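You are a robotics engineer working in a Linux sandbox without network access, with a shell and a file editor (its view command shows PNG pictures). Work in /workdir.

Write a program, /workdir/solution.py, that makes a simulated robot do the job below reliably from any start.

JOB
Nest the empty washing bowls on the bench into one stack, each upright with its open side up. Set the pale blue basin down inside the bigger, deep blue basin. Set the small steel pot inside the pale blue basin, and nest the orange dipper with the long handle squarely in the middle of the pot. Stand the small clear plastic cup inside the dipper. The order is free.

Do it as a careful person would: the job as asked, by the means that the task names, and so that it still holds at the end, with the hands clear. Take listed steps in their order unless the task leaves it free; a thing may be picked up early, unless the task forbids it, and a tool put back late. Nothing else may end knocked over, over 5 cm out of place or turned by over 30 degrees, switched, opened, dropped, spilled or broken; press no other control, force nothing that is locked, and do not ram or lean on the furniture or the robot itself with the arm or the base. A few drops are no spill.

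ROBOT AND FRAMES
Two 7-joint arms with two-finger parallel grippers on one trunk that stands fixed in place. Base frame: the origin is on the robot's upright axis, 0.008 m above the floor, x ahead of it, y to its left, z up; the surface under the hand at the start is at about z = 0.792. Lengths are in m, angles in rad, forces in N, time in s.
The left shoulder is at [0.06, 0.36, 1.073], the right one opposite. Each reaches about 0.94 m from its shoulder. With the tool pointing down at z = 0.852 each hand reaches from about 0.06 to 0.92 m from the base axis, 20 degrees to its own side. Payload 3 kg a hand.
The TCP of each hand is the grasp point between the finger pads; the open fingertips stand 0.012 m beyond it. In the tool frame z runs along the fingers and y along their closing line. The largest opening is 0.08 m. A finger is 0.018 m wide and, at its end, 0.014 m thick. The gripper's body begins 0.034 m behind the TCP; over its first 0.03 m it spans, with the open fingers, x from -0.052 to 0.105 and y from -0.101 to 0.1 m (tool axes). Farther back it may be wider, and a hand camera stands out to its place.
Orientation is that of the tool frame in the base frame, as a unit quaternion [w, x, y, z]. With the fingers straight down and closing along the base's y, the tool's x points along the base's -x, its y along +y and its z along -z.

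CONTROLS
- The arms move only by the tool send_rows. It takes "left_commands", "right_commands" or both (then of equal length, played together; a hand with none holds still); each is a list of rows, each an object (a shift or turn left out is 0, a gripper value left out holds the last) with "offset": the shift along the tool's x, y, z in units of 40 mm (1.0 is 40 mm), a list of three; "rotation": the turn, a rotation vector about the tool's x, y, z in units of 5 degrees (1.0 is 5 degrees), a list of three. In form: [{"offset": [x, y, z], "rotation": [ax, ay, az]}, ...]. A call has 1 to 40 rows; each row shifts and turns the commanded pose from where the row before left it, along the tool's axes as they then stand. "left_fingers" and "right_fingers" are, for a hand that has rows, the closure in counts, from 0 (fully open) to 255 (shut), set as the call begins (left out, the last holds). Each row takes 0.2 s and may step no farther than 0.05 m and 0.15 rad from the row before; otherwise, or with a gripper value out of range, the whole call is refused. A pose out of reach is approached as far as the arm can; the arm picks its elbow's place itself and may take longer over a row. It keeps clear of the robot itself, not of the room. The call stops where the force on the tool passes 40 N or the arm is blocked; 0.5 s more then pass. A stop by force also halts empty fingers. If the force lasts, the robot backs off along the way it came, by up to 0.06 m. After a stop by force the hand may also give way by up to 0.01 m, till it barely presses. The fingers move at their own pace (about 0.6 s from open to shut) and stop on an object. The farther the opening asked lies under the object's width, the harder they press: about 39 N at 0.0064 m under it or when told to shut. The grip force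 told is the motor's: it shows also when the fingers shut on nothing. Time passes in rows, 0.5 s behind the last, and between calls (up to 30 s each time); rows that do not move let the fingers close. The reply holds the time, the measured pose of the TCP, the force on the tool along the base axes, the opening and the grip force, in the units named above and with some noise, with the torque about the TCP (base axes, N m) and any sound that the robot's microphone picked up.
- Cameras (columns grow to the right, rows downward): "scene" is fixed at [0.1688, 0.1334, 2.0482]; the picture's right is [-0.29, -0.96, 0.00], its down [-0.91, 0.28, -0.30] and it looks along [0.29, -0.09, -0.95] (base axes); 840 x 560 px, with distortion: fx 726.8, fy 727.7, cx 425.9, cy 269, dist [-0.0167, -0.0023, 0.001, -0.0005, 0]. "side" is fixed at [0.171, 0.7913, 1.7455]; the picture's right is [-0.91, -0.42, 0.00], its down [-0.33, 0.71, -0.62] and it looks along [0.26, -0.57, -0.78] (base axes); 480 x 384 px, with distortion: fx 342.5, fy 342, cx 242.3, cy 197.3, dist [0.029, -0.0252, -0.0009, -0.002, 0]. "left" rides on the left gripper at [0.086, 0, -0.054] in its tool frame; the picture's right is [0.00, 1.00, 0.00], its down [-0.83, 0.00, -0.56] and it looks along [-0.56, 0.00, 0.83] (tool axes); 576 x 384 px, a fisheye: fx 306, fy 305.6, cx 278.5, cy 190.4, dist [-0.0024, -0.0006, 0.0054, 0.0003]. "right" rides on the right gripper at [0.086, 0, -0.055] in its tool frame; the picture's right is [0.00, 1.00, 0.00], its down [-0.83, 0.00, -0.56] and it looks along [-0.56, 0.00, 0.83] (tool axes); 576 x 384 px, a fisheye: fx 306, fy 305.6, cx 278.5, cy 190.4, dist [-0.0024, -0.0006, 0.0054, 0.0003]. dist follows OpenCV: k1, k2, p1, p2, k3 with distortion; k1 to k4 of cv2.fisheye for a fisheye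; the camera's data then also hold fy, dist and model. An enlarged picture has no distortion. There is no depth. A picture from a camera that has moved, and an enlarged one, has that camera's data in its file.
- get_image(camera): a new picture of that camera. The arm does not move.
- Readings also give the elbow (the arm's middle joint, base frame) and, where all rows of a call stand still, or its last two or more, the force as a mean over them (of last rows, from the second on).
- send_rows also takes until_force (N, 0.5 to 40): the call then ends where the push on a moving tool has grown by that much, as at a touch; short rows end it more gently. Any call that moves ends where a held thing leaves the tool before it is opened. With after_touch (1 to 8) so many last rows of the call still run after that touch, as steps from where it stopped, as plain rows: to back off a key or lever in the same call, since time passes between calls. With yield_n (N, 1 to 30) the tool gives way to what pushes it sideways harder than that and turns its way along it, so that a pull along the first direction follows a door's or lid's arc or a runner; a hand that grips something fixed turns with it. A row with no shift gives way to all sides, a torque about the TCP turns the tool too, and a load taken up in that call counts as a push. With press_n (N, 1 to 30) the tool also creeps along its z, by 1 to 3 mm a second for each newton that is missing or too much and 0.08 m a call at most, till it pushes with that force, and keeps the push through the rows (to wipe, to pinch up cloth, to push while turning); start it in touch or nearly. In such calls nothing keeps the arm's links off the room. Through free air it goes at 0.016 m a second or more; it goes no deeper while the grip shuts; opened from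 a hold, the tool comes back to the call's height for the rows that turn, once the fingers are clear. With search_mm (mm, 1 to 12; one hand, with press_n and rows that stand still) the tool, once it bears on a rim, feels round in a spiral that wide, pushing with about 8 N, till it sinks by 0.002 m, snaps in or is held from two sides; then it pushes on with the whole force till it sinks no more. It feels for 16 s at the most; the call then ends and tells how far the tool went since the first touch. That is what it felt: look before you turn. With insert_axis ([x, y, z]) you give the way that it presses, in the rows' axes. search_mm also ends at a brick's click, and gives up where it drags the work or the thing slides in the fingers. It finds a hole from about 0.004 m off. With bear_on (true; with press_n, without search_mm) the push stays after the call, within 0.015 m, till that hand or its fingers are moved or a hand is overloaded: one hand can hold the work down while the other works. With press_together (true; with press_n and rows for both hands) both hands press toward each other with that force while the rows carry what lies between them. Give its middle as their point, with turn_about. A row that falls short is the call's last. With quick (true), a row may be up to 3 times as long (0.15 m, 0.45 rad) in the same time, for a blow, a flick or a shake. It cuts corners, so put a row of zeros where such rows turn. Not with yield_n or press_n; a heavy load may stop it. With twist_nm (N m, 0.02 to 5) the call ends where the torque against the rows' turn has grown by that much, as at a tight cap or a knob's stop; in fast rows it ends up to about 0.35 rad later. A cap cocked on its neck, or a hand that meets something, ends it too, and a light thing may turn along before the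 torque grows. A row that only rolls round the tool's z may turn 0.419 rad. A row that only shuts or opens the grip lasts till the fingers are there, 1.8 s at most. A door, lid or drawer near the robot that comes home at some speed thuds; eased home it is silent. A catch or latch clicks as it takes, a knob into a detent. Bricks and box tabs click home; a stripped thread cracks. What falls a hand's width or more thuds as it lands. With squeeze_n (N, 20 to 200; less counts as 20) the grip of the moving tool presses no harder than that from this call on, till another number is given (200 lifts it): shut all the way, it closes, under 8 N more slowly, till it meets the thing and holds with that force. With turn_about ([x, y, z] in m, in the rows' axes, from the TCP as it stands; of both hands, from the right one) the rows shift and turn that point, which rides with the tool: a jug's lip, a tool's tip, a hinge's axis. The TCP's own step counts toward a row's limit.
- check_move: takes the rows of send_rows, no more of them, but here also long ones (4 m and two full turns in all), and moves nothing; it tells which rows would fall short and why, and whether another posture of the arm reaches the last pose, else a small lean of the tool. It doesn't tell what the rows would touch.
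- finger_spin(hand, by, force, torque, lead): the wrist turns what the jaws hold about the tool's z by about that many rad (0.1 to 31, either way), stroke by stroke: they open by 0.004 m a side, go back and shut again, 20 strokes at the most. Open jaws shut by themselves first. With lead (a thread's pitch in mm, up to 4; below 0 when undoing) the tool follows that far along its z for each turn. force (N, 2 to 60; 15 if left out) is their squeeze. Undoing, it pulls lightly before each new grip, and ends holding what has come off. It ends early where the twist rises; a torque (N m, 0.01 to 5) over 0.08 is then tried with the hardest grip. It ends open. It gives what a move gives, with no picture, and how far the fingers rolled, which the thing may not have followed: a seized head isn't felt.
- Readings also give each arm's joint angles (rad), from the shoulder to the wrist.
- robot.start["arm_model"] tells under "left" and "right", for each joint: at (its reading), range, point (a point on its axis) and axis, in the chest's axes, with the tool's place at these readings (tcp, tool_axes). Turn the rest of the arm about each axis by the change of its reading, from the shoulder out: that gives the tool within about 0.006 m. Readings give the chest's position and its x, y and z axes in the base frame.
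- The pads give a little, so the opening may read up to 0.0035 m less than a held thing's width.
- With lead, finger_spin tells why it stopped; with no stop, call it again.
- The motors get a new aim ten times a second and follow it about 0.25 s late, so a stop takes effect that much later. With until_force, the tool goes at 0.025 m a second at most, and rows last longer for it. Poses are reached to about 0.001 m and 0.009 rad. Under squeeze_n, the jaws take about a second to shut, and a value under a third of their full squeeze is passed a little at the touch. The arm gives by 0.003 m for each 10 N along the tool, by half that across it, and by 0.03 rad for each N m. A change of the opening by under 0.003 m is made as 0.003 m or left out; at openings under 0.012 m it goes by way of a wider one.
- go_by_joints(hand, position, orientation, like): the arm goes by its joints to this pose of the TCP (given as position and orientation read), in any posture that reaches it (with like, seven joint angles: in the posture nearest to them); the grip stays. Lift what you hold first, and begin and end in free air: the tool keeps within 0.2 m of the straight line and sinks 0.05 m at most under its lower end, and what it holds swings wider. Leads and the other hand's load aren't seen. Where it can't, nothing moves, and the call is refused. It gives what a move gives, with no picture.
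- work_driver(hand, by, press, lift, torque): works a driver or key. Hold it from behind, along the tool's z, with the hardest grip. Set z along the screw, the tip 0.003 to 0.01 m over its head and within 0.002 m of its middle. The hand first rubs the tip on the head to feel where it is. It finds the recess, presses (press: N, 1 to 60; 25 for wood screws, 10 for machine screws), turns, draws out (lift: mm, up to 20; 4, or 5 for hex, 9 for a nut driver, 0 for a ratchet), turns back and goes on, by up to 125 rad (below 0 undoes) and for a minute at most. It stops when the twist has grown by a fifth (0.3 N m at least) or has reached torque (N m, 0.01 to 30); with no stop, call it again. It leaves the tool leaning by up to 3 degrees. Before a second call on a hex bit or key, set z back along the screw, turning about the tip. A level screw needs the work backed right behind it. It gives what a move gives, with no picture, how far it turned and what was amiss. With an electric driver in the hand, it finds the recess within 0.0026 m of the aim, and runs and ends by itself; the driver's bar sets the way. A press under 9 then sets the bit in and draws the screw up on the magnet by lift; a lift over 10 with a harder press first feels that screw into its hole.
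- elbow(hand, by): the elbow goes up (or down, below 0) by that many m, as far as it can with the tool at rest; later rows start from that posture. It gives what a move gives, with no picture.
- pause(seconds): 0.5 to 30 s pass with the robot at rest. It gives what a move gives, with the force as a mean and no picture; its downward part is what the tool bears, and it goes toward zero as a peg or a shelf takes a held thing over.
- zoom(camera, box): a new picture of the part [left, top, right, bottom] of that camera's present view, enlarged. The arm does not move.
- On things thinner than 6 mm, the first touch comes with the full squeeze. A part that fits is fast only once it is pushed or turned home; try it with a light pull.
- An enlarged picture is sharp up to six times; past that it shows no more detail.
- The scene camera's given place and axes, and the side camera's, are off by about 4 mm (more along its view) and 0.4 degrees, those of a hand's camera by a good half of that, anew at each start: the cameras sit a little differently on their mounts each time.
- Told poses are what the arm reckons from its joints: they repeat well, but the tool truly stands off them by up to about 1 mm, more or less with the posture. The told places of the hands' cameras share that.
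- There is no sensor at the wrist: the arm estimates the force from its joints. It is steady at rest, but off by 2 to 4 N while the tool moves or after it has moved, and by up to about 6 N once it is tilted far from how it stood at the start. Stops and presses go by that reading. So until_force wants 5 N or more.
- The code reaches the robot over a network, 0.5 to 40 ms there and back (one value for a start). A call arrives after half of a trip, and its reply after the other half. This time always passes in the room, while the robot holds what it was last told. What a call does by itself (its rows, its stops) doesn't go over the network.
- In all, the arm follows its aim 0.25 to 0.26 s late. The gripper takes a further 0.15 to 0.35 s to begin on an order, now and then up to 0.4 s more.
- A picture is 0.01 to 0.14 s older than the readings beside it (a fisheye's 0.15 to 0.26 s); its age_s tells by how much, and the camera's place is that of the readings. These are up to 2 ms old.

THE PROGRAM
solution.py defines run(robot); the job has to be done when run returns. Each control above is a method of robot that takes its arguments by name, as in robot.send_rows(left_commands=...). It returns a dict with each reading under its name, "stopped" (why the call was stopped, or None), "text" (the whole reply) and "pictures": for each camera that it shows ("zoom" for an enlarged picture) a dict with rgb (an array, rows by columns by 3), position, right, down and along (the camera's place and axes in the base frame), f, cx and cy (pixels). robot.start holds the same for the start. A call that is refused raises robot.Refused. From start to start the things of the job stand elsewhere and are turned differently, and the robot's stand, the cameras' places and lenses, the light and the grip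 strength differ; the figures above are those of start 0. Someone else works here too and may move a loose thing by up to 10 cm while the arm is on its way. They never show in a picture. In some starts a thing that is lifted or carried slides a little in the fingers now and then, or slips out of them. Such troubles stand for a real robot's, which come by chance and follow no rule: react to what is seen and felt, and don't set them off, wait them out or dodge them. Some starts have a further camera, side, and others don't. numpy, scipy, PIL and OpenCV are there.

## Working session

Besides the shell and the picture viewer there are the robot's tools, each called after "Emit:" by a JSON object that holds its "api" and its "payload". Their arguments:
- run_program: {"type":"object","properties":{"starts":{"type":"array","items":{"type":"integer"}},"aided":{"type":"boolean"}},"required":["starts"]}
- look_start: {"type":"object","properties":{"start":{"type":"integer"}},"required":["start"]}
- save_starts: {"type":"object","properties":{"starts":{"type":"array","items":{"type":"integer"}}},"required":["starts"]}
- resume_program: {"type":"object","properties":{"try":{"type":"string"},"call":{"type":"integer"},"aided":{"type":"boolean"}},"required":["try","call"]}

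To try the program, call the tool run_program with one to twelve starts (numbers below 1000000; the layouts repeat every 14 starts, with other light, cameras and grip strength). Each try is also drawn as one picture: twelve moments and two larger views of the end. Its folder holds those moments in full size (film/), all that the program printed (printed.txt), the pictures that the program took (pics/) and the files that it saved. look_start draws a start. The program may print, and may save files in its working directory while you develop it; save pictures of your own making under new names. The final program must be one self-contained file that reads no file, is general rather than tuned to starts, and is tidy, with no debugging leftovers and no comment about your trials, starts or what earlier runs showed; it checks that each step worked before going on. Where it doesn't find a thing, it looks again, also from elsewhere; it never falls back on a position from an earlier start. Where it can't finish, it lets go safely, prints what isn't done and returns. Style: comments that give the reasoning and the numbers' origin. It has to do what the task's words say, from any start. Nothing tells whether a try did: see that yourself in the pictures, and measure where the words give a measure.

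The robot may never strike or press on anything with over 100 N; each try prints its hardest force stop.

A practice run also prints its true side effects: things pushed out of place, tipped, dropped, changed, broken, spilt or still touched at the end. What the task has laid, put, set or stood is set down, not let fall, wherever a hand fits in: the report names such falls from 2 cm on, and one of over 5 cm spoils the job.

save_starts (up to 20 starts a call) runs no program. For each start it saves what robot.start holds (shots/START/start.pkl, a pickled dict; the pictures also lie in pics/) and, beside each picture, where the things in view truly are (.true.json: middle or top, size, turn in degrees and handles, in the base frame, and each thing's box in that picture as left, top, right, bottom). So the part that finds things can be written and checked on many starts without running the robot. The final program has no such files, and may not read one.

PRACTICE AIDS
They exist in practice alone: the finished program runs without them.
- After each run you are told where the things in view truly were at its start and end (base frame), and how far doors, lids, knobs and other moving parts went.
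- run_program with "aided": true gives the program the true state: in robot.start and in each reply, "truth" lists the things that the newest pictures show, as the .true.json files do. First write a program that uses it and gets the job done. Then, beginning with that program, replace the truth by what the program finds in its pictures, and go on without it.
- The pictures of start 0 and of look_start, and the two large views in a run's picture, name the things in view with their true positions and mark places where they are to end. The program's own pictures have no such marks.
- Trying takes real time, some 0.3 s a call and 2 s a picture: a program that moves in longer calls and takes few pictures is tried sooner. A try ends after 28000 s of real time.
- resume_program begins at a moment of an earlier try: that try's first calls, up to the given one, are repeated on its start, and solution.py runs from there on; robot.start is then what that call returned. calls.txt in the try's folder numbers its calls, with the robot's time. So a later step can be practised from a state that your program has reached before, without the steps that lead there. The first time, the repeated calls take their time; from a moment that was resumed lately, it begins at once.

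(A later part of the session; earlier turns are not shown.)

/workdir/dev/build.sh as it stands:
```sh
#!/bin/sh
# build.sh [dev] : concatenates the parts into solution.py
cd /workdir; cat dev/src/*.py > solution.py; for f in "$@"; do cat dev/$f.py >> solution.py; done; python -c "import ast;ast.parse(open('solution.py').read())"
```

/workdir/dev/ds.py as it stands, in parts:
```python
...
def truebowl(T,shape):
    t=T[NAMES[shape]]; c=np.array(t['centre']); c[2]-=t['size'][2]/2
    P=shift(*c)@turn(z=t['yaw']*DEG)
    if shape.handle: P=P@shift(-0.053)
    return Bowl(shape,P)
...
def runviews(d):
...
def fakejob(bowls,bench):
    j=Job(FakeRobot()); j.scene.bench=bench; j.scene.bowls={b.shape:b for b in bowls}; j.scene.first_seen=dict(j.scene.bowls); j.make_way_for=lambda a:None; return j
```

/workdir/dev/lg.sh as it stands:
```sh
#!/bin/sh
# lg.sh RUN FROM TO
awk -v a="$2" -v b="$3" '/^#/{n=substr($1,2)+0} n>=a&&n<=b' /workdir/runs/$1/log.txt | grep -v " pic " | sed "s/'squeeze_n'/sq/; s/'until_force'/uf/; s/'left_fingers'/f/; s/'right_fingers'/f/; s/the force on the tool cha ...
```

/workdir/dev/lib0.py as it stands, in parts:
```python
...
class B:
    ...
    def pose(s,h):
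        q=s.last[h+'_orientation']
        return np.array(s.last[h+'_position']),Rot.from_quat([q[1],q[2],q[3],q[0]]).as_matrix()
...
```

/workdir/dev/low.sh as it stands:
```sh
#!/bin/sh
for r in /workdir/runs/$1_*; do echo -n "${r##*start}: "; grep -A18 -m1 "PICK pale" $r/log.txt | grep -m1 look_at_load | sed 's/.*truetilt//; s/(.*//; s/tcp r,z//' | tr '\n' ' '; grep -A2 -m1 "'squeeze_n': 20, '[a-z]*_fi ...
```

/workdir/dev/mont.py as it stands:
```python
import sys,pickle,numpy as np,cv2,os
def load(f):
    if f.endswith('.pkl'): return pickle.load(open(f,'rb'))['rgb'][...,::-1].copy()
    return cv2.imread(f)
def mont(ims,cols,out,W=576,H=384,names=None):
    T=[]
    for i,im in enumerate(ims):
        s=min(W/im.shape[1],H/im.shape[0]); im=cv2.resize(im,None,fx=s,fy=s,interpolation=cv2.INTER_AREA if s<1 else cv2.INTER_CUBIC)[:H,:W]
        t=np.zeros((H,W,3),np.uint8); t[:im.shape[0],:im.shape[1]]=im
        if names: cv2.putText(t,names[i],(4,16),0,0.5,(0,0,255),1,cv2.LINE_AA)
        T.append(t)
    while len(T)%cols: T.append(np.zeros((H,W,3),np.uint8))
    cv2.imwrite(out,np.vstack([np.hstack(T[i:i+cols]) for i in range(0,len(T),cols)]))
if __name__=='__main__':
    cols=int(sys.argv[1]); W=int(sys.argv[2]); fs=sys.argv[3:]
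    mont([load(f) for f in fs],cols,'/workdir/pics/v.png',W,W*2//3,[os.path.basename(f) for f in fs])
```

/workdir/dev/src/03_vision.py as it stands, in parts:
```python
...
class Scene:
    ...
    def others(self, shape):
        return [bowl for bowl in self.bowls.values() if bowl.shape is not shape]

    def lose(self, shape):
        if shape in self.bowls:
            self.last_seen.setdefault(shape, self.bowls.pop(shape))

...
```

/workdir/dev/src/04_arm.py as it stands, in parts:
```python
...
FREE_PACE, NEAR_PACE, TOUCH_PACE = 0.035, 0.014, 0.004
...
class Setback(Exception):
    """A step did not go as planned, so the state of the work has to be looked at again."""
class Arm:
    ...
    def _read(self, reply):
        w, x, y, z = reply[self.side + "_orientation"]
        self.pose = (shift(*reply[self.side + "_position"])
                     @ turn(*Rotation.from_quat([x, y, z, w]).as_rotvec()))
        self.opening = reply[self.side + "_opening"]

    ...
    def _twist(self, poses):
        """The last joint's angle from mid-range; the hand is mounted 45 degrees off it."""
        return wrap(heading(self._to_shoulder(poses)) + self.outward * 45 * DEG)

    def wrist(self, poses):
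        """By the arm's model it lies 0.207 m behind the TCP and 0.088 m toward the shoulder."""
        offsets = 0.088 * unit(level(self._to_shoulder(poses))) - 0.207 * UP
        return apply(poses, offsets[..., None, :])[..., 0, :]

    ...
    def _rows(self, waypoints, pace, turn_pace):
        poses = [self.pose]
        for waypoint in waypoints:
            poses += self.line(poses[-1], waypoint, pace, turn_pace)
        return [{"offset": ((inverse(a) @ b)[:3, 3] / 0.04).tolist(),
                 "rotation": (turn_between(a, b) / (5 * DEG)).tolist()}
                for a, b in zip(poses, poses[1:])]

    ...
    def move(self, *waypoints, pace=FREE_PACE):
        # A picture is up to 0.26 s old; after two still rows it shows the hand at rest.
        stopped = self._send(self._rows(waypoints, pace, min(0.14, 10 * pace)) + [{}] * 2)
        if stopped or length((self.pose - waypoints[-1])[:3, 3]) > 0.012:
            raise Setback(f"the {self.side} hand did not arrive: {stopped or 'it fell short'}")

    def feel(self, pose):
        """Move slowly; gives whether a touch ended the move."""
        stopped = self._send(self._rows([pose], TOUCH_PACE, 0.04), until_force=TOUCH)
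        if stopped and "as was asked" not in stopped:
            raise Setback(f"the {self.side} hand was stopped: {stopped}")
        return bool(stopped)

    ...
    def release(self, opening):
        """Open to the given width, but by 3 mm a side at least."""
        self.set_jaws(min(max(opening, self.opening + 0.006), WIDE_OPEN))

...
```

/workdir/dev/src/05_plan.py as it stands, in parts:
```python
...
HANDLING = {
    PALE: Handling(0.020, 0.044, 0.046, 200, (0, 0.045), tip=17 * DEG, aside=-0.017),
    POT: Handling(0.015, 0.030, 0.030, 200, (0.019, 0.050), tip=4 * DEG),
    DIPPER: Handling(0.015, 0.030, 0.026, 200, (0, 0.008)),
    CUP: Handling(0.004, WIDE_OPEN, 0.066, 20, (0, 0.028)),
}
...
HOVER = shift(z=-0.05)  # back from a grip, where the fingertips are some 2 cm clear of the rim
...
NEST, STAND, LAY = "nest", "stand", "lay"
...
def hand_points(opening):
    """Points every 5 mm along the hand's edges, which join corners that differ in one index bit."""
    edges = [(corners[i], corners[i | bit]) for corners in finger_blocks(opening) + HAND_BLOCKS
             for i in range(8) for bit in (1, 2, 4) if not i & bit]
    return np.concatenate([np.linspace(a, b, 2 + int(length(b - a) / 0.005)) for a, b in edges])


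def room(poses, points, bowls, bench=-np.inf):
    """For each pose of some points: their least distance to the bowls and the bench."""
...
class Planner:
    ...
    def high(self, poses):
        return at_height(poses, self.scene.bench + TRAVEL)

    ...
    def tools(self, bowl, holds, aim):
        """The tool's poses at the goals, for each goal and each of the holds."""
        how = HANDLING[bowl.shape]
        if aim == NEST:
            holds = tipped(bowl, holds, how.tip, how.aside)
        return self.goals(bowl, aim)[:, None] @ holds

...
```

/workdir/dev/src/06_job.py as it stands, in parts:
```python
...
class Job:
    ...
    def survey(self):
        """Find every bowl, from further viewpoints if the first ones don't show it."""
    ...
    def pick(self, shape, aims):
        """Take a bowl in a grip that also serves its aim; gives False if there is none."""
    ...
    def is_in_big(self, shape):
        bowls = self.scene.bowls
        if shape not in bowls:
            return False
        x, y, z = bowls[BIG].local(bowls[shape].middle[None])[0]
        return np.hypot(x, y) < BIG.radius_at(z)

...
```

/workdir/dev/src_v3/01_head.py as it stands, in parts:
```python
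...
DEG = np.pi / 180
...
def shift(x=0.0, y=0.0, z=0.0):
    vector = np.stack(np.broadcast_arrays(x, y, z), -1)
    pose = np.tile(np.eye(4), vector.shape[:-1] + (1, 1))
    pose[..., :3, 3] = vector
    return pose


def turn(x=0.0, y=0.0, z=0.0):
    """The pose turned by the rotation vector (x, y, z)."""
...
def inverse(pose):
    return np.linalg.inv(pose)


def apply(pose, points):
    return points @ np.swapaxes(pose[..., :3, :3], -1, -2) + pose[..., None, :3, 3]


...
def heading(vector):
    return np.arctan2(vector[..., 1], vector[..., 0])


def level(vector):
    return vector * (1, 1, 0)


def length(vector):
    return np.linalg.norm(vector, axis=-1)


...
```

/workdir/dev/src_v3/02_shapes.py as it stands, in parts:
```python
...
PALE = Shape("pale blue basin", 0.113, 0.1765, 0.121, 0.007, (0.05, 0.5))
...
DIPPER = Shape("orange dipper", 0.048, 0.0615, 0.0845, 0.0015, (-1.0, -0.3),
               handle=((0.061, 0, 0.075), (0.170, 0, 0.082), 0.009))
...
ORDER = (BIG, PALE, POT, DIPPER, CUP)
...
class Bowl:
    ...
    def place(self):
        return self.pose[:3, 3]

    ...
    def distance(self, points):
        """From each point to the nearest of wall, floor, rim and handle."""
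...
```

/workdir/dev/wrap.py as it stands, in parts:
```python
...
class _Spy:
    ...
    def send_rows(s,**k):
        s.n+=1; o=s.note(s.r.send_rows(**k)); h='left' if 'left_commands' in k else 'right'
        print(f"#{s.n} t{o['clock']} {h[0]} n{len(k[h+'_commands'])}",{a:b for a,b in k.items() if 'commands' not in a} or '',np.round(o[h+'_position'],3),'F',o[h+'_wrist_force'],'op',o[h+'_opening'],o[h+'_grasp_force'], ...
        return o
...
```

Emit:
{"api": "run_program", "payload": {"starts": [33,53,54,55,56,57,58,59], "aided": true}}

```text
start 33: the program ran to its end; ended at 272 s after 135 calls; force stops 0; side effects: pale basin was dropped, not set down; pale blue basin was let fall 8 cm into its place; picture: runs/034_start33/film.png
truly, at the start (base frame, m): pale blue basin middle [0.593, -0.322, 0.874], turned -96.0 degrees; big blue basin middle [0.615, 0.148, 0.897], turned -96.0 degrees; steel pot middle [0.391, -0.149, 0.834], turned -96.0 degrees; orange water dipper middle [0.359, -0.43, 0.854], turned -96.0 degrees; clear dosing cup middle [0.558, 0.479, 0.843], turned -52.0 degrees; green spout cap middle [0.799, -0.476, 1.039], turned -106.0 degrees
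truly, at the end (base frame, m): pale blue basin middle [0.648, 0.144, 0.878], turned -102.0 degrees; big blue basin middle [0.624, 0.147, 0.897], turned -96.0 degrees; steel pot middle [0.67, 0.162, 0.842], turned -82.0 degrees; orange water dipper middle [0.624, 0.137, 0.866], turned -149.0 degrees; clear dosing cup middle [0.668, 0.165, 0.859], turned -24.0 degrees; sponge middle [0.513, -0.766, 0.824]
#55 FELL basin tilt 0 r 0.02 up 0.07 m 0.75  err [ 0.4 -1.1  2.2]

start 53: the program ran to its end; ended at 324 s after 174 calls; force stops 2, the hardest at 41 N; side effects: none; picture: runs/034_start53/film.png
truly, at the start (base frame, m): pale blue basin middle [0.656, -0.189, 0.864], turned -92.0 degrees; big blue basin middle [0.643, 0.282, 0.887], turned -92.0 degrees; steel pot middle [0.441, -0.031, 0.825], turned -92.0 degrees; orange water dipper middle [0.431, -0.314, 0.845], turned -92.0 degrees; clear dosing cup middle [0.576, 0.646, 0.834], turned -46.0 degrees; green spout cap middle [0.873, -0.327, 1.03], turned -102.0 degrees; body wash bottle middle [0.927, -0.246, 1.548], turned -91.0 degrees; spray bottle trigger middle [0.987, -0.146, 1.024], turned to -0.0 degrees (shut 0.0, open 20.0)
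truly, at the end (base frame, m): pale blue basin middle [0.651, 0.276, 0.868], turned -62.0 degrees; big blue basin middle [0.643, 0.281, 0.887], turned -92.0 degrees; steel pot middle [0.67, 0.295, 0.833], turned -93.0 degrees; orange water dipper middle [0.64, 0.25, 0.857], turned -122.0 degrees; clear dosing cup middle [0.668, 0.295, 0.85], turned -46.0 degrees; sponge middle [0.609, -0.638, 0.815]
truly, parts that move: spray bottle trigger turns from 0 (shut) to 20 (open) degrees: -0 at the start, -0 to -0 on the way, -0 at the end; green bench drawer slides from 0 (shut) to 330 (open) mm: 0 at the start, 0 to 0 on the way, 0 at the end; blue bench drawer slides from 0 (shut) to 330 (open) mm: 0 at the start, 0 to 0 on the way, 0 at the end; yellow bench drawer slides from 0 (shut) to 330 (open) mm: 0 at the start, 0 to 0 on the way, 0 at the end
left  13 (left hand): the force on the tool passed its limit at 41 N (the readings are from after th | PUT pale blue basin stand

start 54: the program ran to its end; ended at 227 s after 120 calls; force stops 0; side effects: none; picture: runs/034_start54/film.png
truly, at the start (base frame, m): pale blue basin middle [0.613, -0.168, 0.872], turned -89.0 degrees; big blue basin middle [0.578, 0.301, 0.895], turned -89.0 degrees; steel pot middle [0.391, -0.021, 0.832], turned -89.0 degrees; orange water dipper middle [0.394, -0.304, 0.852], turned -89.0 degrees; clear dosing cup middle [0.473, 0.616, 0.841], turned 61.0 degrees; green spout cap middle [0.836, -0.296, 1.037], turned -99.0 degrees; body wash bottle middle [0.888, -0.265, 1.555], turned -89.0 degrees; body wash bottle middle [0.886, -0.177, 1.555], turned -88.0 degrees
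truly, at the end (base frame, m): pale blue basin middle [0.591, 0.297, 0.876], turned -35.0 degrees; big blue basin middle [0.578, 0.301, 0.895], turned -89.0 degrees; steel pot middle [0.608, 0.318, 0.84], turned -91.0 degrees; orange water dipper middle [0.584, 0.27, 0.864], turned -115.0 degrees; clear dosing cup middle [0.605, 0.321, 0.857], turned 61.0 degrees; sponge middle [0.588, -0.618, 0.822]; crumpled tissue middle [0.576, 0.718, 0.812], its own corners [[0.584, 0.665, 0.83], [0.567, 0.643, 0.806], [0.58, 0.791, 0.806], [0.587, 0.788, 0.832]], 29% lying open
truly, parts that move: green bench drawer slides from 0 (shut) to 330 (open) mm: 0 at the start, 0 to 0 on the way, 0 at the end; yellow bench drawer slides from 0 (shut) to 330 (open) mm: 0 at the start, 0 to 0 on the way, 0 at the end

start 55: the program ran to its end; ended at 372 s after 190 calls; force stops 0; side effects: none; picture: runs/034_start55/film.png
truly, at the start (base frame, m): pale blue basin middle [0.593, -0.216, 0.865], turned -94.0 degrees; big blue basin middle [0.598, 0.255, 0.888], turned -94.0 degrees; steel pot middle [0.385, -0.05, 0.825], turned -94.0 degrees; orange water dipper middle [0.472, -0.502, 0.845], turned -21.0 degrees; clear dosing cup middle [0.429, 0.694, 0.834], turned -141.0 degrees; green spout cap middle [0.805, -0.362, 1.03], turned -104.0 degrees; toilet roll middle [0.922, 0.03, 1.506], turned -106.0 degrees; conditioner bottle middle [0.898, 0.172, 1.56], turned -96.0 degrees
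truly, at the end (base frame, m): pale blue basin middle [0.608, 0.262, 0.868], turned -64.0 degrees; big blue basin middle [0.598, 0.255, 0.888], turned -94.0 degrees; steel pot middle [0.624, 0.281, 0.833], turned -70.0 degrees; orange water dipper middle [0.601, 0.233, 0.857], turned -116.0 degrees; clear dosing cup middle [0.623, 0.282, 0.85], turned -137.0 degrees; sponge middle [0.529, -0.662, 0.815]
truly, parts that move: green bench drawer slides from 0 (shut) to 330 (open) mm: 0 at the start, 0 to 0 on the way, 0 at the end; blue bench drawer slides from 0 (shut) to 330 (open) mm: 0 at the start, 0 to 0 on the way, 0 at the end; yellow bench drawer slides from 0 (shut) to 330 (open) mm: 0 at the start, 0 to 0 on the way, 0 at the end; spray bottle trigger turns from 0 (shut) to 20 (open) degrees: -0 at the start, -0 to -0 on the way, -0 at the end
#104 FELL dipper tilt 30 r 0.74 up 0.04 m 0.72  err [-0.  -0.6 -0.9] | #137 FELL dipper tilt 0 r 0.44 up 0.05 m 0.70  err [-0.2 -0.5  1.3]

start 56: the program ran to its end; ended at 277 s after 141 calls; force stops 0; side effects: none; picture: runs/034_start56/film.png
truly, at the start (base frame, m): pale blue basin middle [0.619, -0.2, 0.857], turned -88.0 degrees; big blue basin middle [0.57, 0.268, 0.881], turned -88.0 degrees; steel pot middle [0.393, -0.059, 0.818], turned -88.0 degrees; orange water dipper middle [0.404, -0.342, 0.838], turned -88.0 degrees; clear dosing cup middle [0.375, 0.569, 0.827], turned 25.0 degrees; green spout cap middle [0.846, -0.321, 1.023], turned -98.0 degrees; conditioner bottle middle [0.876, 0.246, 1.556], turned -89.0 degrees; cream cleaner middle [0.871, 0.373, 1.547], turned -85.0 degrees; toilet roll middle [0.916, 0.107, 1.5], turned -99.0 degrees; cream cleaner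 middle [0.866, 0.473, 1.547], turned -92.0 degrees
truly, at the end (base frame, m): pale blue basin middle [0.579, 0.271, 0.861], turned -29.0 degrees; big blue basin middle [0.57, 0.268, 0.881], turned -88.0 degrees; steel pot middle [0.596, 0.291, 0.826], turned -72.0 degrees; orange water dipper middle [0.566, 0.245, 0.85], turned -121.0 degrees; clear dosing cup middle [0.593, 0.294, 0.843], turned 22.0 degrees; crumpled tissue middle [0.554, 0.723, 0.798], its own corners [[0.564, 0.67, 0.816], [0.548, 0.648, 0.792], [0.556, 0.797, 0.792], [0.563, 0.794, 0.818]], 29% lying open; sponge middle [0.607, -0.651, 0.808]
truly, parts that move: green bench drawer slides from 0 (shut) to 330 (open) mm: 0 at the start, 0 to 0 on the way, 0 at the end; blue bench drawer slides from 0 (shut) to 330 (open) mm: 0 at the start, 0 to 0 on the way, 0 at the end; yellow bench drawer slides from 0 (shut) to 330 (open) mm: 0 at the start, 0 to 0 on the way, 0 at the end
orange dipper is not where it was

start 57: the program ran to its end; ended at 371 s after 197 calls; force stops 0; side effects: none; picture: runs/034_start57/film.png
truly, at the start (base frame, m): pale blue basin middle [0.65, -0.328, 0.868], turned -95.0 degrees; big blue basin middle [0.737, 0.189, 0.891], turned -4.0 degrees; steel pot middle [0.445, -0.158, 0.828], turned -95.0 degrees; orange water dipper middle [0.419, -0.44, 0.848], turned -95.0 degrees; clear dosing cup middle [0.64, 0.562, 0.837], turned 118.0 degrees; green spout cap middle [0.859, -0.478, 1.033], turned -105.0 degrees
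truly, at the end (base frame, m): pale blue basin middle [0.746, 0.185, 0.872], turned -79.0 degrees; big blue basin middle [0.737, 0.189, 0.891], turned -4.0 degrees; steel pot middle [0.768, 0.2, 0.836], turned -91.0 degrees; orange water dipper middle [0.731, 0.163, 0.86], turned -132.0 degrees; clear dosing cup middle [0.767, 0.203, 0.853], turned 118.0 degrees; sponge middle [0.579, -0.773, 0.818]
truly, parts that move: spray bottle trigger turns from 0 (shut) to 20 (open) degrees: -0 at the start, -0 to -0 on the way, -0 at the end
PUT orange dipper stand | PUT orange dipper stand | orange dipper is not where it was

start 58: the program ran to its end; ended at 337 s after 177 calls; force stops 0; side effects: none; picture: runs/034_start58/film.png
truly, at the start (base frame, m): pale blue basin middle [0.646, -0.243, 0.862], turned -85.0 degrees; big blue basin middle [0.573, 0.222, 0.885], turned -85.0 degrees; steel pot middle [0.413, -0.114, 0.822], turned -85.0 degrees; orange water dipper middle [0.44, -0.397, 0.842], turned -85.0 degrees; clear dosing cup middle [0.471, 0.654, 0.831], turned 90.0 degrees; toilet roll middle [0.916, 0.201, 1.504], turned -96.0 degrees; toilet roll middle [0.927, 0.07, 1.504], turned -85.0 degrees
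truly, at the end (base frame, m): pale blue basin middle [0.583, 0.222, 0.866], turned -41.0 degrees; big blue basin middle [0.573, 0.222, 0.885], turned -85.0 degrees; steel pot middle [0.601, 0.241, 0.83], turned -68.0 degrees; orange water dipper middle [0.558, 0.21, 0.854], turned -143.0 degrees; clear dosing cup middle [0.598, 0.243, 0.847], turned 102.0 degrees; crumpled tissue middle [0.522, 0.797, 0.803], its own corners [[0.534, 0.745, 0.82], [0.519, 0.721, 0.796], [0.52, 0.871, 0.796], [0.527, 0.868, 0.822]], 29% lying open
truly, parts that move: yellow bench drawer slides from 0 (shut) to 330 (open) mm: 0 at the start, 0 to 0 on the way, 0 at the end; green bench drawer slides from 0 (shut) to 330 (open) mm: 0 at the start, 0 to 0 on the way, 0 at the end
#104 FELL dipper tilt 30 r 0.60 up 0.04 m 0.68  err [ 1.4 -1.4  0.4] | clear cup is not where it was

start 59: the program ran to its end; ended at 280 s after 141 calls; force stops 0; side effects: none; picture: runs/034_start59/film.png
truly, at the start (base frame, m): pale blue basin middle [0.65, -0.141, 0.856], turned -86.0 degrees; big blue basin middle [0.526, 0.369, 0.879], turned -1.0 degrees; steel pot middle [0.419, -0.008, 0.817], turned -86.0 degrees; orange water dipper middle [0.441, -0.291, 0.837], turned -86.0 degrees; clear dosing cup middle [0.304, 0.786, 0.826], turned 54.0 degrees; green spout cap middle [0.881, -0.253, 1.022], turned -96.0 degrees
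truly, at the end (base frame, m): pale blue basin middle [0.521, 0.365, 0.86], turned -102.0 degrees; big blue basin middle [0.526, 0.369, 0.879], turned -1.0 degrees; steel pot middle [0.533, 0.386, 0.825], turned -74.0 degrees; orange water dipper middle [0.52, 0.334, 0.849], turned -105.0 degrees; clear dosing cup middle [0.533, 0.386, 0.842], turned 63.0 degrees; crumpled tissue middle [0.552, 0.774, 0.797], its own corners [[0.564, 0.721, 0.815], [0.548, 0.698, 0.791], [0.551, 0.848, 0.791], [0.558, 0.845, 0.817]], 29% lying open; sponge middle [0.654, -0.592, 0.807]
truly, parts that move: spray bottle trigger turns from 0 (shut) to 20 (open) degrees: -0 at the start, -0 to -0 on the way, -0 at the end; green bench drawer slides from 0 (shut) to 330 (open) mm: 0 at the start, 0 to 0 on the way, 0 at the end; blue bench drawer slides from 0 (shut) to 330 (open) mm: 0 at the start, 0 to 0 on the way, 0 at the end; yellow bench drawer slides from 0 (shut) to 330 (open) mm: 0 at the start, 0 to 0 on the way, 0 at the end
steel pot is not where it was
```

```bash
cd /workdir; sh dev/low.sh 034; echo; sh dev/lg.sh 034_start33 20 38 | grep -v search; echo; sh dev/lg.sh 034_start53 20 48 | grep -v search
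```

```text
33:  1  0.1607 0.1008  F [-0.3, -0.2, 0.7] op 0.0596 16.8  #120 pic left 
53:  6  0.1616 0.1025  F [1.0, 0.8, 3.0] op 0.0182 15.6 STOP stopped in row 13 (left hand): t Looking again: the left hand did not arrive: stopped in row 13 (left h 
54:  0  0.1617 0.1032  F [0.1, -1.3, 11.0] op 0.0365 19.9  F [1.4, 0.1, 2.4] op 0.0466 0.7  
55:  2  0.1592 0.0978  F [-2.7, 1.5, 4.5] op 0.0355 19.3  F [-2.3, 1.3, -4.1] op 0.0466 0.0  
56:  0  0.1588 0.0974  F [-0.8, 0.9, 9.3] op 0.0349 22.2  F [1.1, 1.6, -1.8] op 0.0459 0.0  
57:  2  0.1601 0.1002  F [0.2, 1.5, 8.2] op 0.0378 18.1  F [0.5, -0.8, -1.1] op 0.0458 0.0  
58:  1  0.1619 0.1028  F [-0.4, -1.1, 10.3] op 0.035 23.7  F [-0.3, -0.6, -0.6] op 0.0461 0.0  
59:  1  0.1632 0.1077  F [-2.3, -3.1, 6.9] op 0.0371 21.1  F [0.3, 0.1, -1.0] op 0.0461 0.0  

 track pale b at [ 0.593 -0.323 0.811] tilt 0.0 s 0.994 m 0.69 | err [ 0.2 -1.2 2.2] truetilt 0 (0.3s)
#21 t47.6 l n3 [ 0.417 -0.276 0.956] F [-1.1, 0.2, 2.6] op 0.044 0.0 J [0.6 0.6 0.6]
 shows pale blue basin 0.65 (0.0s)
#22 t50.7 l n13 {uf: 6} [ 0.438 -0.282 0.911] F [-1.9, -1.3, 1.0] op 0.044 0.0 J [0.7 0.7 0.5]
#23 t52.7 l n4 {sq: 200, f: 255} [ 0.438 -0.282 0.912] F [-1.0, -1.6, 3.9] op 0.003 28.5 J [0.7 0.7 0.5]
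#24 t54.3 l n5 [ 0.437 -0.281 0.941] F [-0.4, -1.5, -1.0] op 0.003 29.0 J [0.6 0.7 0.6]
 look_at_load pale b at [ 0.594 -0.319 0.84 ] tilt 0.2 s 0.994 m 0.64 | err [ 1.5 -4.2 2.9] truetilt 1 tcp r,z 0.1607 0.1008 (0.3s)
#27 check every row is in reach
#28 t59.2 l n20 [0.456 0.146 1.11 ] F [-0.5, -0.1, -0.5] op 0.003 28.8 J [ 0.2 -0.5 0.3]
 look_at_load pale b at [0.614 0.143 1.008] tilt 1.4 s 0.994 m 0.60 | err [ 0.1 -6.4 2.1] truetilt 0 tcp r,z 0.1594 0.0992 (0.3s)
 track big bl at [0.616 0.147 0.81 ] tilt 0.0 s 1.001 m 0.78 | err [ 0.8 -0.8 2.4] truetilt 0 (0.7s)
#31 t62.1 l n7 [0.48 0.146 1.048] F [-2.3, 0.8, -0.7] op 0.003 28.9 J [ 0.2 -0.3 0.2]
 look_at_load pale b at [0.606 0.155 0.906] tilt 15.7 s 0.994 m 0.57 | err [2. 1.1 1.3] truetilt 15 tcp r,z 0.1605 0.1018 (0.3s)
 track big bl at [0.616 0.147 0.81 ] tilt 0.0 s 1.001 m 0.78 | err [ 0.8 -0.8 2.4] truetilt 0 (0.6s)
#34 t64.2 l n3 [0.48 0.144 1.051] F [-1.7, 0.1, -1.2] op 0.003 28.6 J [ 0.3 -0.3 0.2]
#35 t65.5 l n18 {uf: 6} [0.48 0.145 1.033] F [-0.2, -0.6, 1.3] op 0.0 21.4 STOP stopped in row 5 (left hand): the held thing left the tool; the commanded pose i
Looking again: the left hand was stopped: stopped in row 5 (left hand): the held thing left the tool; the commanded pose is now the measured one
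 look_at_load SETBACK the pale blue basin is not in the fingers
Looking again: the pale blue basin is not in the fingers
#36 t67.4 l n7 [0.48 0.145 1.089] F [-2.3, 0.4, -0.1] op 0.0 21.7 J [ 0.3 -0.3 0.2]
#37 t71.2 l n16 [0.45 0.55 1.194] F [-0.8, -0.1, 0.3] op 0.0 21.7 J [-0.3 -0.2 -0.1]
#38 t73.1 l n4 {sq: 200, f: 0} [0.45 0.55 1.194] F [-0.8, -0.1, 0.4] op 0.0798 0.1 J [-0.3 -0.2 -0.1]

 track pale b at [ 0.656 -0.189 0.802] tilt 0.0 s 0.996 m 0.68 | err [-0.4 0.4 3.5] truetilt 0 (0.3s)
#21 t45.9 l n3 [ 0.48 -0.142 0.947] F [-0.1, -0.2, -0.2] op 0.0439 0.2 J [0.5 0.4 0.4]
 shows pale blue basin 0.67 (0.0s)
#22 t49.0 l n13 {uf: 6} [ 0.5 -0.147 0.902] F [-0.3, 0.2, 0.2] op 0.0439 0.1 J [0.5 0.5 0.3]
#23 t50.2 l n4 {sq: 200, f: 255} [ 0.501 -0.147 0.904] F [-0.1, -0.1, 0.0] op 0.0032 0.7 STOP stopped in row 1 (left hand): the force on the tool passed its lim
#24 t53.0 l n5 [ 0.5 -0.148 0.933] F [-0.2, 0.0, 0.0] op 0.0048 18.1 J [0.5 0.5 0.4]
 look_at_load pale b at [ 0.643 -0.194 0.813] tilt 6.4 s 0.996 m 0.62 | err [ 3.6 -2.4 3.1] truetilt 6 tcp r,z 0.1616 0.1025 (0.3s)
#27 check every row is in reach
#28 t57.6 l n18 [0.503 0.2 1.102] F [-0.8, 0.0, -2.2] op 0.0053 20.7 J [ 0.2 -0.4 0.3]
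 look_at_load pale b at [0.641 0.276 0.997] tilt 1.7 s 0.996 m 0.61 | err [ 4.1 -3.3 3.1] truetilt 2 tcp r,z 0.1608 0.1012 (0.3s)
 track big bl at [0.648 0.281 0.801] tilt 0.0 s 1.004 m 0.65 | err [ 4.6 -0.6 3.5] truetilt 0 (0.3s)
#31 t60.1 l n7 [0.53 0.212 1.04 ] F [0.1, 0.0, -2.4] op 0.0053 19.0 J [ 0.2 -0.2 0.2]
 look_at_load pale b at [0.638 0.269 0.898] tilt 17.6 s 0.996 m 0.51 | err [ 5.1 -9. 2.9] truetilt 16 tcp r,z 0.1585 0.0984 (0.4s)
 track big bl at [0.646 0.281 0.8 ] tilt 0.0 s 1.004 m 0.63 | err [ 2.8 -1.5 2.1] truetilt 0 (0.7s)
#34 t63.1 l n3 [0.529 0.212 1.035] F [0.2, 0.6, -1.8] op 0.0053 19.5 J [ 0.2 -0.2 0.2]
#35 t67.0 l n17 {uf: 6} [0.529 0.213 0.968] F [-1.1, 0.6, -2.5] op 0.0046 17.6 J [ 0.1 -0.1 0.2]
#36 t68.4 l n4 {sq: 20, f: 255} [0.529 0.213 0.968] F [-1.1, 0.7, -2.6] op 0.0046 17.5 J [ 0.1 -0.1 0.2]
#37 t71.3 l n16 [0.522 0.206 0.926] F [1.0, 0.8, 3.0] op 0.0182 15.6 STOP stopped in row 13 (left hand): the force on the tool passed its limit at 41 N (the rea
Looking again: the left hand did not arrive: stopped in row 13 (left hand): the force on the tool passed its limit at 41 N (the readings are from after the stop
 look_at_load pale b at [0.57 0.229 0.747] tilt 41.7 s 0.996 m 0.51 | err [-45.1 -36.8 -81.4] truetilt 5 tcp r,z 0.1585 0.0984 (0.6s)
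#40 check every row is in reach
#41 t78.7 l n31 [ 0.503 -0.153 1.024] F [-1.2, 0.5, -2.9] op 0.0046 20.7 J [0.5 0.3 0.4]
 look_at_load pale b at [ 0.658 -0.202 0.925] tilt 2.3 s 0.996 m 0.62 | err [-4.6 -9.1 5.9] truetilt 4 tcp r,z 0.1602 0.1017 (0.3s)
#44 t81.0 l n7 [ 0.502 -0.151 0.961] F [-0.8, -0.6, -2.2] op 0.0046 20.4 J [0.5 0.4 0.4]
 look_at_load pale b at [ 0.665 -0.185 0.856] tilt 1.6 s 0.996 m 0.63 | err [ 1.6 -2.5 2.9] truetilt 2 tcp r,z 0.1638 0.1093 (0.3s)
#47 t82.5 l n3 [ 0.497 -0.152 0.968] F [0.2, -0.1, -2.3] op 0.0046 20.6 J [0.5 0.4 0.4]
#48 t86.5 l n17 {uf: 6} [ 0.497 -0.152 0.908] F [0.2, -0.2, 0.3] op 0.0039 18.0 STOP stopped in row 17 (left hand): TOUCH
```

```bash
cd /workdir; grep -m1 "PICK pale" runs/02[12]_*/log.txt runs/03[34]_*/log.txt | sed 's/runs.//; s/.log.txt: *PICK pale blue basin//; s/ z .* x / x /; s/rel.*//' | awk '{$1=$1};1' | paste - - - ; for r in 023 024 025 026; do echo == $r; sed -n '/^def run/,$p' runs/${r}_start33/solution.py | tail -n +8 | cut -c1-220; done
```

```text
021_start32 left az 180 x [ 0. 1. -0.]	021_start33 left az 165 x [ 0.26 0.97 -0. ]	021_start34 left az 180 x [ 0. 1. -0.]
021_start35 left az 150 x [ 0.5 0.87 -0. ]	021_start36 left az 165 x [ 0.26 0.97 -0. ]	021_start37 left az 165 x [ 0.26 0.97 -0. ]
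021_start38 left az 180 x [ 0. 1. -0.]	021_start39 left az 165 x [ 0.26 0.97 -0. ]	021_start40 left az 165 x [ 0.26 0.97 -0. ]
021_start41 left az 180 x [ 0. 1. -0.]	021_start42 left az 180 x [ 0. 1. -0.]	021_start43 left az 150 x [ 0.5 0.87 -0. ]
022_start33 left az 165 x [ 0.26 0.97 -0. ]	022_start43 left az 150 x [ 0.5 0.87 -0. ]	022_start44 left az 180 x [ 0. 1. -0.]
022_start45 left az 75 x [-0.97 0.26 -0. ]	022_start46 left az 180 x [ 0. 1. -0.]	022_start47 left az 165 x [ 0.26 0.97 -0. ]
022_start48 left az 180 x [ 0. 1. -0.]	022_start49 left az 150 x [ 0.5 0.87 -0. ]	022_start50 left az 165 x [ 0.26 0.97 -0. ]
022_start51 left az 165 x [ 0.26 0.97 -0. ]	033_start33 left az 165 x [ 0.26 0.97 -0. ]	033_start46 left az 180 x [ 0. 1. -0.]
033_start52 left az 165 x [ 0.26 0.97 -0. ]	034_start33 left az 165 x [ 0.26 0.97 -0. ]	034_start53 left az 165 x [ 0.26 0.97 -0. ]
034_start54 left az 165 x [ 0.26 0.97 -0. ]	034_start55 left az 180 x [ 0. 1. -0.]	034_start56 left az 165 x [ 0.26 0.97 -0. ]
034_start57 left az 150 x [ 0.5 0.87 -0. ]	034_start58 left az 180 x [ 0. 1. -0.]	034_start59 left az 75 x [-0.97 0.26 -0. ]
== 023
== 024
    for i in range(4):
      for rows in(neg,ROWS[7:]):
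        o=robot.send_rows(left_commands=rows+[{}]*2); print(o['clock'],o['left_position'],o['left_opening'],o['stopped'])
        if o['stopped']: print(o['text'][-400:]); return
== 025
def run(robot):
    np.set_printoptions(suppress=True,precision=1)
    job=Job(robot); job.survey(); job.pick(PALE,(NEST,)); a=job.load.arm
    a.move(shift(z=.04)@a.pose); P=a.pose; last=None
    for i in range(40):
        rows=a._rows([shift(z=.12*(1-i%2))@P],.035,.14)
        o=robot.send_rows(**{a.side+'_commands':rows}); a._read(o)
        t=[t for t in o['truth'] if t['name'].startswith('pale')][0]
        rel=1000*apply(inverse(a.pose),np.array([t['centre']]))[0]
        if last is None or np.abs(rel-last).max()>2 or o['stopped']:
            print(i,o['clock'],rel,t['tilt'],o[a.side+'_opening'],o[a.side+'_grasp_force'],(o['stopped'] or '')[:90]); last=rel
        if o['stopped']: return
    print('kept'); job.let_go(); job.rise(a)
== 026
def run(robot):
    np.set_printoptions(suppress=True,precision=1)
    job=Job(robot); job.survey(); job.pick(PALE,(NEST,)); L=job.load; a=L.arm; job.look_at_load(); b=job.scene.bowls[PALE]
    aim,goal,end=next(job.planner.ways_to_put(a,b,L.hold,(NEST,))); P=a.pose
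    job.carry(job.planner.goals(b,aim)[goal]@L.hold); Q=a.pose; P=at_height(P,Q[2,3]); last=None
    for i in range(31):
        rows=a._rows([Q if i%2 else P],.035,.14)+[{}]*2
        o=robot.send_rows(**{a.side+'_commands':rows}); a._read(o)
        t=[t for t in o['truth'] if t['name'].startswith('pale')][0]
        rel=1000*apply(inverse(a.pose),np.array([t['centre']]))[0]
        if last is None or np.abs(rel-last).max()>3 or o['stopped']:
            print(i,o['clock'],rel,t['tilt'],o[a.side+'_opening'],o[a.side+'_grasp_force'],(o['stopped'] or '')[:90]); last=rel
        if o['stopped']: return
    print('kept'); job.let_go(); job.rise(a)
```

```bash
cd /workdir && cat > dev/tcarry.py <<'E'

def run(robot):
    np.set_printoptions(suppress=True,precision=0)
    job=Job(robot); job.survey(); home=job.scene.bowls[PALE].place
    def truth(o): return [t for t in o['truth'] if t['name'].startswith('pale')][0]
    for depth,sq in [(.014,200),(.020,200),(.014,60)]*5:
        HANDLING[PALE]=replace(HANDLING[PALE],depth=depth,squeeze=sq); i=-1; out=f'{depth} {sq}'; last=None
        try:
            if not job.pick(PALE,(NEST,STAND)): print('nogrip'); return
            a=job.load.arm; out+=f' op {a.opening}'
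            G=shift(*level(home-job.scene.bowls[PALE].place))@a.pose
            P=shift(z=.18)@G; Q=shift(.02,.38)@P; Q[:3,:3]=(turn(z=.3)@P)[:3,:3]
            a.move(shift(z=.18)@a.pose,P)
            for i in range(8):
                o=robot.send_rows(**{a.side+'_commands':a._rows([P if i%2 else Q],.035,.14)+[{}]*2}); a._read(o); t=truth(o)
                if i==0: out+=f" F{o[a.side+'_grasp_force']}"
                rel=1000*apply(inverse(a.pose),np.array([t['centre']]))[0]
                if last is None or np.abs(rel-last).max()>3: out+=f" [{i} z{rel[2]:.0f} t{t['tilt']} {a.opening}]"; last=rel
                if o['stopped']: raise Setback(o['stopped'])
            a.move(shift(z=.01)@G,pace=NEAR_PACE); a.feel(shift(z=-.035)@G); a.release(.044); a.move(a.pose@HOVER,pace=NEAR_PACE); print(out,'kept')
        except Setback as e:
            print(out,'LOST',i,str(e)[:100]); job.scene.lose(PALE)
        job.load=None; job.survey()
        if job.is_in_big(PALE): print('in big'); return
E
sh dev/build.sh tcarry
```

```text
(no output)
```

Emit:
{"api": "run_program", "payload": {"starts": [33], "aided": true}}

```text
start 33: the program ran to its end; ended at 1390 s after 567 calls; force stops 0; side effects: big basin was pushed out of place; picture: runs/035_start33/film.png
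truly, at the start (base frame, m): pale blue basin middle [0.593, -0.322, 0.874], turned -96.0 degrees; big blue basin middle [0.615, 0.148, 0.897], turned -96.0 degrees; steel pot middle [0.391, -0.149, 0.834], turned -96.0 degrees; orange water dipper middle [0.359, -0.43, 0.854], turned -96.0 degrees; clear dosing cup middle [0.558, 0.479, 0.843], turned -52.0 degrees; green spout cap middle [0.799, -0.476, 1.039], turned -106.0 degrees
truly, at the end (base frame, m): pale blue basin middle [0.523, -0.323, 0.874], turned -93.0 degrees; big blue basin middle [0.638, 0.272, 0.897], turned -88.0 degrees; steel pot middle [0.391, -0.149, 0.834], turned -96.0 degrees; orange water dipper middle [0.309, -0.432, 0.854], turned -56.0 degrees; clear dosing cup middle [0.557, 0.487, 0.843], turned -51.0 degrees
0.014 200 op 0.003 F29.5 [0 z108 t1 0.003] kept
0.02 200 op 0.0031 F29.0 [0 z102 t0 0.0031] kept
0.014 60 op 0.003 F29.5 [0 z108 t0 0.003] kept
0.014 200 op 0.0032 F28.9 [0 z111 t1 0.0032] kept
0.02 200 op 0.003 F28.5 [0 z102 t0 0.003] kept
0.014 60 op 0.0031 F29.7 [0 z109 t0 0.0031] kept
0.014 200 op 0.0034 F29.2 [0 z111 t1 0.0034] kept
0.02 200 op 0.003 F29.0 [0 z102 t1 0.003] kept
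0.014 60 op 0.0031 F29.2 [0 z114 t14 0.0041] kept
0.014 200 op 0.003 F29.0 [0 z109 t2 0.003] kept
0.02 200 op 0.003 F29.1 [0 z102 t0 0.003] kept
0.014 60 op 0.0034 F28.9 [0 z113 t3 0.0034] kept
0.014 200 op 0.0032 F29.0 [0 z111 t3 0.0032] kept
0.02 200 op 0.003 F29.5 [0 z103 t1 0.003] kept
0.014 60 op 0.0032 F29.0 [0 z106 t22 0.005] [1 z106 t17 0.0044] [2 z108 t13 0.004] kept
```

```bash
cd /workdir; ls runs | sed 's/_.*//' | uniq -c | tr '\n' ' '; echo; grep -L forced runs/0*/log.txt | xargs grep -h -B0 "left the tool" | grep "^#" | sed 's/F .*STOP//; s/: the held.*//' | cut -c1-110; grep -L forced runs/0*/log.txt | xargs grep "not in the fingers" | grep Looking | sed 's/runs.//; s/.log.txt:Looking again: the//; s/is not.*//' | paste - - - -
```

```text
      1 002       1 003       1 004       1 005       8 006       3 007       9 008       1 009       1 010       8 011       3 012       2 013       4 014       6 015       5 016       1 017       1 018       1 019       4 020      12 021      10 022       1 023       1 024       5 025       5 026       1 027       3 028       4 029       4 030       3 031       6 032       3 033       8 034       1 035 
#66 t131.6 r n15  [ 0.467 -0.392  1.052]  stopped in row 12 (right hand)
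#106 t221.2 r n15  [ 0.536 -0.135  1.027]  stopped in row 11 (right hand)
#45 t94.4 l n15  [ 0.386 -0.191  0.991]  stopped in row 9 (left hand)
#153 t322.9 r n12  [ 0.57  -0.257  1.013]  stopped in row 6 (right hand)
#196 t406.3 r n15  [ 0.572 -0.258  1.067]  stopped in row 15 (right hand)
#20 t48.8 l n5  [ 0.429 -0.281  0.949]  stopped in row 4 (left hand)
#111 t236.8 r n11  [ 0.545 -0.262  0.96 ]  stopped in row 11 (right hand)
#219 t435.3 r n29 {'until_force': 6} [ 0.547 -0.26   0.944]  stopped in row 7 (right hand)
#85 t168.4 l n15  [ 0.453 -0.181  1.04 ]  stopped in row 11 (left hand)
#44 t93.8 l n5  [ 0.37  -0.054  0.859]  stopped in row 5 (left hand)
#74 t144.2 l n27  [ 0.422 -0.103  1.038]  stopped in row 12 (left hand)
#82 t156.5 l n25  [ 0.404 -0.042  1.022]  stopped in row 10 (left hand)
#84 t204.1 l n22  [ 0.336 -0.231  0.972]  stopped in row 4 (left hand)
#51 t101.4 l n5  [ 0.355 -0.209  0.869]  stopped in row 5 (left hand)
#81 t174.3 l n5  [ 0.355 -0.207  0.869]  stopped in row 5 (left hand)
#109 t244.8 l n5  [ 0.363 -0.218  0.869]  stopped in row 5 (left hand)
#168 t368.6 r n23  [ 0.474 -0.369  0.935]  stopped in row 4 (right hand)
#35 t65.5 l n18 {'until_force': 6} [0.48  0.145 1.033]  stopped in row 5 (left hand)
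#84 t156.7 r n27  [ 0.5   -0.371  0.932]  stopped in row 5 (right hand)
#117 t222.7 r n27  [ 0.557 -0.166  0.994]  stopped in row 12 (right hand)
#84 t155.3 r n23  [ 0.502 -0.27   0.93 ]  stopped in row 5 (right hand)
012_start3 steel pot 	014_start20 orange dipper 	014_start21 steel pot 	014_start22 steel pot 
021_start37 orange dipper 	021_start38 orange dipper 	022_start33 pale blue basin 	022_start33 steel pot 
022_start43 clear cup 	022_start44 clear cup 	022_start49 steel pot 	022_start49 steel pot 
022_start49 steel pot 	022_start49 orange dipper 	034_start33 pale blue basin 	034_start55 orange dipper 
034_start55 orange dipper 	034_start58 orange dipper 		
```

```bash
cd /workdir; grep -l "255}.*STOP" runs/*/log.txt; grep -n "#20 t48.8 l n5" runs/*/log.txt | cut -c1-60; sh dev/lg.sh 034_start57 70 160 | grep -E "PICK|PUT|check|Looking|look_at_load|shows" | cut -c1-130
```

```text
runs/034_start53/log.txt
runs/011_start5/log.txt:33:#20 t48.8 l n5  [ 0.429 -0.281  0
#72 check every row is in reach
 PICK orange dipper right az -20 z [-0.15 0.05 -0.99] x [-0.35 -0.94 -0. ] rel [-0.04 -0.15 -0.99]
 shows orange dipper 0.68 (0.0s)
 look_at_load orange at [ 0.425 -0.389 0.833] tilt 1.4 s 0.995 m 0.61 | err [1.4 0.3 1.7] truetilt 1 tcp r,z 0.0591 0.0700 (0.2s)
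#83 check every row is in reach
 look_at_load orange at [ 0.547 -0.242 0.863] tilt 0.1 s 0.995 m 0.60 | err [1. 0.7 1.3] truetilt 0 tcp r,z 0.0594 0.0701 (0.2s)
 look_at_load orange at [ 0.546 -0.243 0.864] tilt 0.1 s 0.995 m 0.60 | err [ 1. -0.1 0.8] truetilt 0 tcp r,z 0.0594 0.0701 (0.2s)
Looking PUT orange dipper stand
#100 check every row is in reach
 PICK orange dipper left az -136 z [ 0.29 -0.08 -0.95] x [-0.65 0.72 -0.26] rel [ 0.08 0.29 -0.95]
 shows orange dipper 0.80 (0.0s)
 look_at_load orange at [ 0.548 -0.247 0.832] tilt 1.8 s 0.995 m 0.61 | err [ 1.3 -0.4 1.2] truetilt 1 tcp r,z 0.0591 0.0687 (0.2s
#111 check every row is in reach
 look_at_load orange at [ 0.547 -0.242 0.863] tilt 0.5 s 0.995 m 0.62 | err [-0.1 0.1 1.4] truetilt 1 tcp r,z 0.0590 0.0687 (0.2s)
 look_at_load orange at [ 0.546 -0.243 0.864] tilt 0.3 s 0.995 m 0.61 | err [ 0.5 -0. 2.4] truetilt 1 tcp r,z 0.0592 0.0680 (0.2s)
Looking PUT orange dipper stand
#126 check every row is in reach
 PICK orange dipper left az -165 z [ 0.15 0.04 -0.99] x [-0.25 0.97 -0. ] rel [-0.11 0.11 -0.99]
 shows orange dipper -0.07 (0.0s)
Looking again: the orange dipper is not where it was
#147 check every row is in reach
 PICK orange dipper left az -166 z [ 0.15 0.04 -0.99] x [-0.24 0.97 -0. ] rel [-0.11 0.11 -0.99]
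 shows orange dipper 0.83 (0.0s)
 look_at_load orange at [ 0.556 -0.194 0.832] tilt 1.5 s 0.995 m 0.68 | err [ 0.3 -0.6 2.1] truetilt 1 tcp r,z 0.0588 0.0684 (0.2s
#158 check every row is in reach
 look_at_load orange at [0.769 0.199 1.006] tilt 0.4 s 0.995 m 0.66 | err [ 0.9 -0.4 2.2] truetilt 1 tcp r,z 0.0587 0.0681 (0.2s)
```

```bash
cd /workdir; sh dev/lg.sh 011_start5 14 21 | grep -v search; for r in runs/*start5 runs/*start19 runs/*start47 runs/*start103 runs/*start33; do [ -f $r/log.txt ] && { echo -n "$r "; grep -m1 "255}" $r/log.txt | sed 's/.*255}//; s/J.*//'; }; done; python - <<'E'
import json,glob
for i in range(14):
    f=glob.glob(f'/workdir/shots/{i}/**/*scene*.true.json',recursive=True)[0]; T=json.load(open(f)); T=T if isinstance(T,list) else T.get('things',T)
    print(i,[(t['yaw'],t['size']) for t in T if t['name'].startswith('pale')],end='; ')
E
```

```text
#14 t39.1 l n28 [ 0.408 -0.274 1.087] F [1.4, 0.0, 0.6] op 0.0441 0.0 
 track pale b at [ 0.591 -0.322 0.811] tilt 0.0 s 0.992 m 0.70 | err [-2.1 -0.3 2.9] truetilt 0 (0.1s)
#16 t42.0 l n11 [ 0.407 -0.272 0.962] F [0.6, 0.4, 1.8] op 0.0441 0.0 
 track pale b at [ 0.592 -0.324 0.812] tilt 0.0 s 0.983 m 0.62 | err [-0.8 -2.1 3.8] truetilt 0 (0.2s)
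#18 t45.7 l n14 {uf: 6} [ 0.429 -0.28 0.92 ] F [1.6, 0.5, 2.3] op 0.0441 0.0 
#19 t47.6 l n4 {sq: 200, f: 255} [ 0.429 -0.281 0.92 ] F [2.5, -1.0, 4.2] op 0.0039 31.0 
#20 t48.8 l n5 [ 0.429 -0.281 0.949] F [0.9, -1.0, 1.8] op 0.0 21.7 STOP stopped in row 4 (left hand): the held thing left the tool; the commanded pose is now t
Looking again: the left hand did not arrive: stopped in row 4 (left hand): the held thing left the tool; the commanded pose is now the measured one.
#21 t50.8 l n4 {sq: 200, f: 115} [ 0.429 -0.281 0.949] F [1.1, -0.7, 1.7] op 0.0441 0.0 
runs/006_start5 runs/011_start5  [ 0.429 -0.281  0.92 ] F [2.5, -1.0, 4.2] op 0.0039 31.0  
runs/022_start47  [ 0.435 -0.281  0.917] F [-0.3, -0.3, -0.2] op 0.0031 35.1  
runs/008_start103 runs/021_start33  [ 0.435 -0.281  0.918] F [-0.9, -0.9, 4.0] op 0.0031 28.8  
runs/022_start33  [ 0.435 -0.279  0.918] F [-1.2, -1.0, 3.7] op 0.0035 28.6  
runs/032_start33 runs/033_start33  [ 0.439 -0.282  0.912] F [-0.7, -1.1, 3.7] op 0.0031 29.2  
runs/034_start33  [ 0.438 -0.282  0.912] F [-1.0, -1.6, 3.9] op 0.003 28.5  
0 [(-88.0, [0.371, 0.371, 0.131])]; 1 [(-95.0, [0.371, 0.371, 0.131])]; 2 [(-85.0, [0.371, 0.371, 0.131])]; 3 [(-86.0, [0.371, 0.371, 0.131])]; 4 [(-94.0, [0.371, 0.371, 0.131])]; 5 [(-96.0, [0.371, 0.371, 0.131])]; 6 [(-86.0, [0.371, 0.371, 0.131])]; 7 [(-87.0, [0.371, 0.371, 0.131])]; 8 [(-88.0, [0.371, 0.371, 0.131])]; 9 [(-91.0, [0.371, 0.371, 0.131])]; 10 [(-86.0, [0.371, 0.371, 0.131])]; 11 [(-92.0, [0.371, 0.371, 0.131])]; 12 [(-89.0, [0.371, 0.371, 0.131])]; 13 [(-94.0, [0.371, 0.371, 0.131])]; 
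```

```bash
cd /workdir/dev && cat > t19.py <<'E'
from ds import *
np.set_printoptions(suppress=True,precision=3)
V=runviews('034_start57'); n=[k for k in V.ns if k<111][-1]; v=V[n]; T=v.truth
B=[truebowl(T,s) for s in ORDER]; j=fakejob(B,B[0].place[2]); b=B[3]; hold=inverse(b.pose)@v.tool; a=j.arms[0]; P=j.planner
puts=P.tools(b,hold[None],NEST)[:,0]
print('room',room(puts,hand_points(.016),j.scene.others(DIPPER),j.scene.bench),'span',length(a.wrist(puts)-a.shoulder),length(a.wrist(P.high(puts))-a.shoulder),'twist',a._twist(puts)/DEG,'wristgap',B[0].distance(a.wrist(puts))-.07)
for s in j.scene.others(DIPPER): print(s.shape.name,room(puts,hand_points(.016),[s]))
print(heading(B[1].place-B[2].place)/DEG, hold[:3,3])
E
python t19.py
```

```text
room [ 0.003 -0.     0.007] span [0.542 0.551 0.536] [0.574 0.584 0.568] twist [-40.959 -52.118 -29.445] wristgap [0.042 0.047 0.039]
big blue basin [0.057 0.052 0.061]
pale blue basin [ 0.003 -0.     0.007]
steel pot [0.007 0.007 0.007]
clear cup [0.212 0.206 0.224]
-143.97262661489637 [ 0.043 -0.04   0.071]
```

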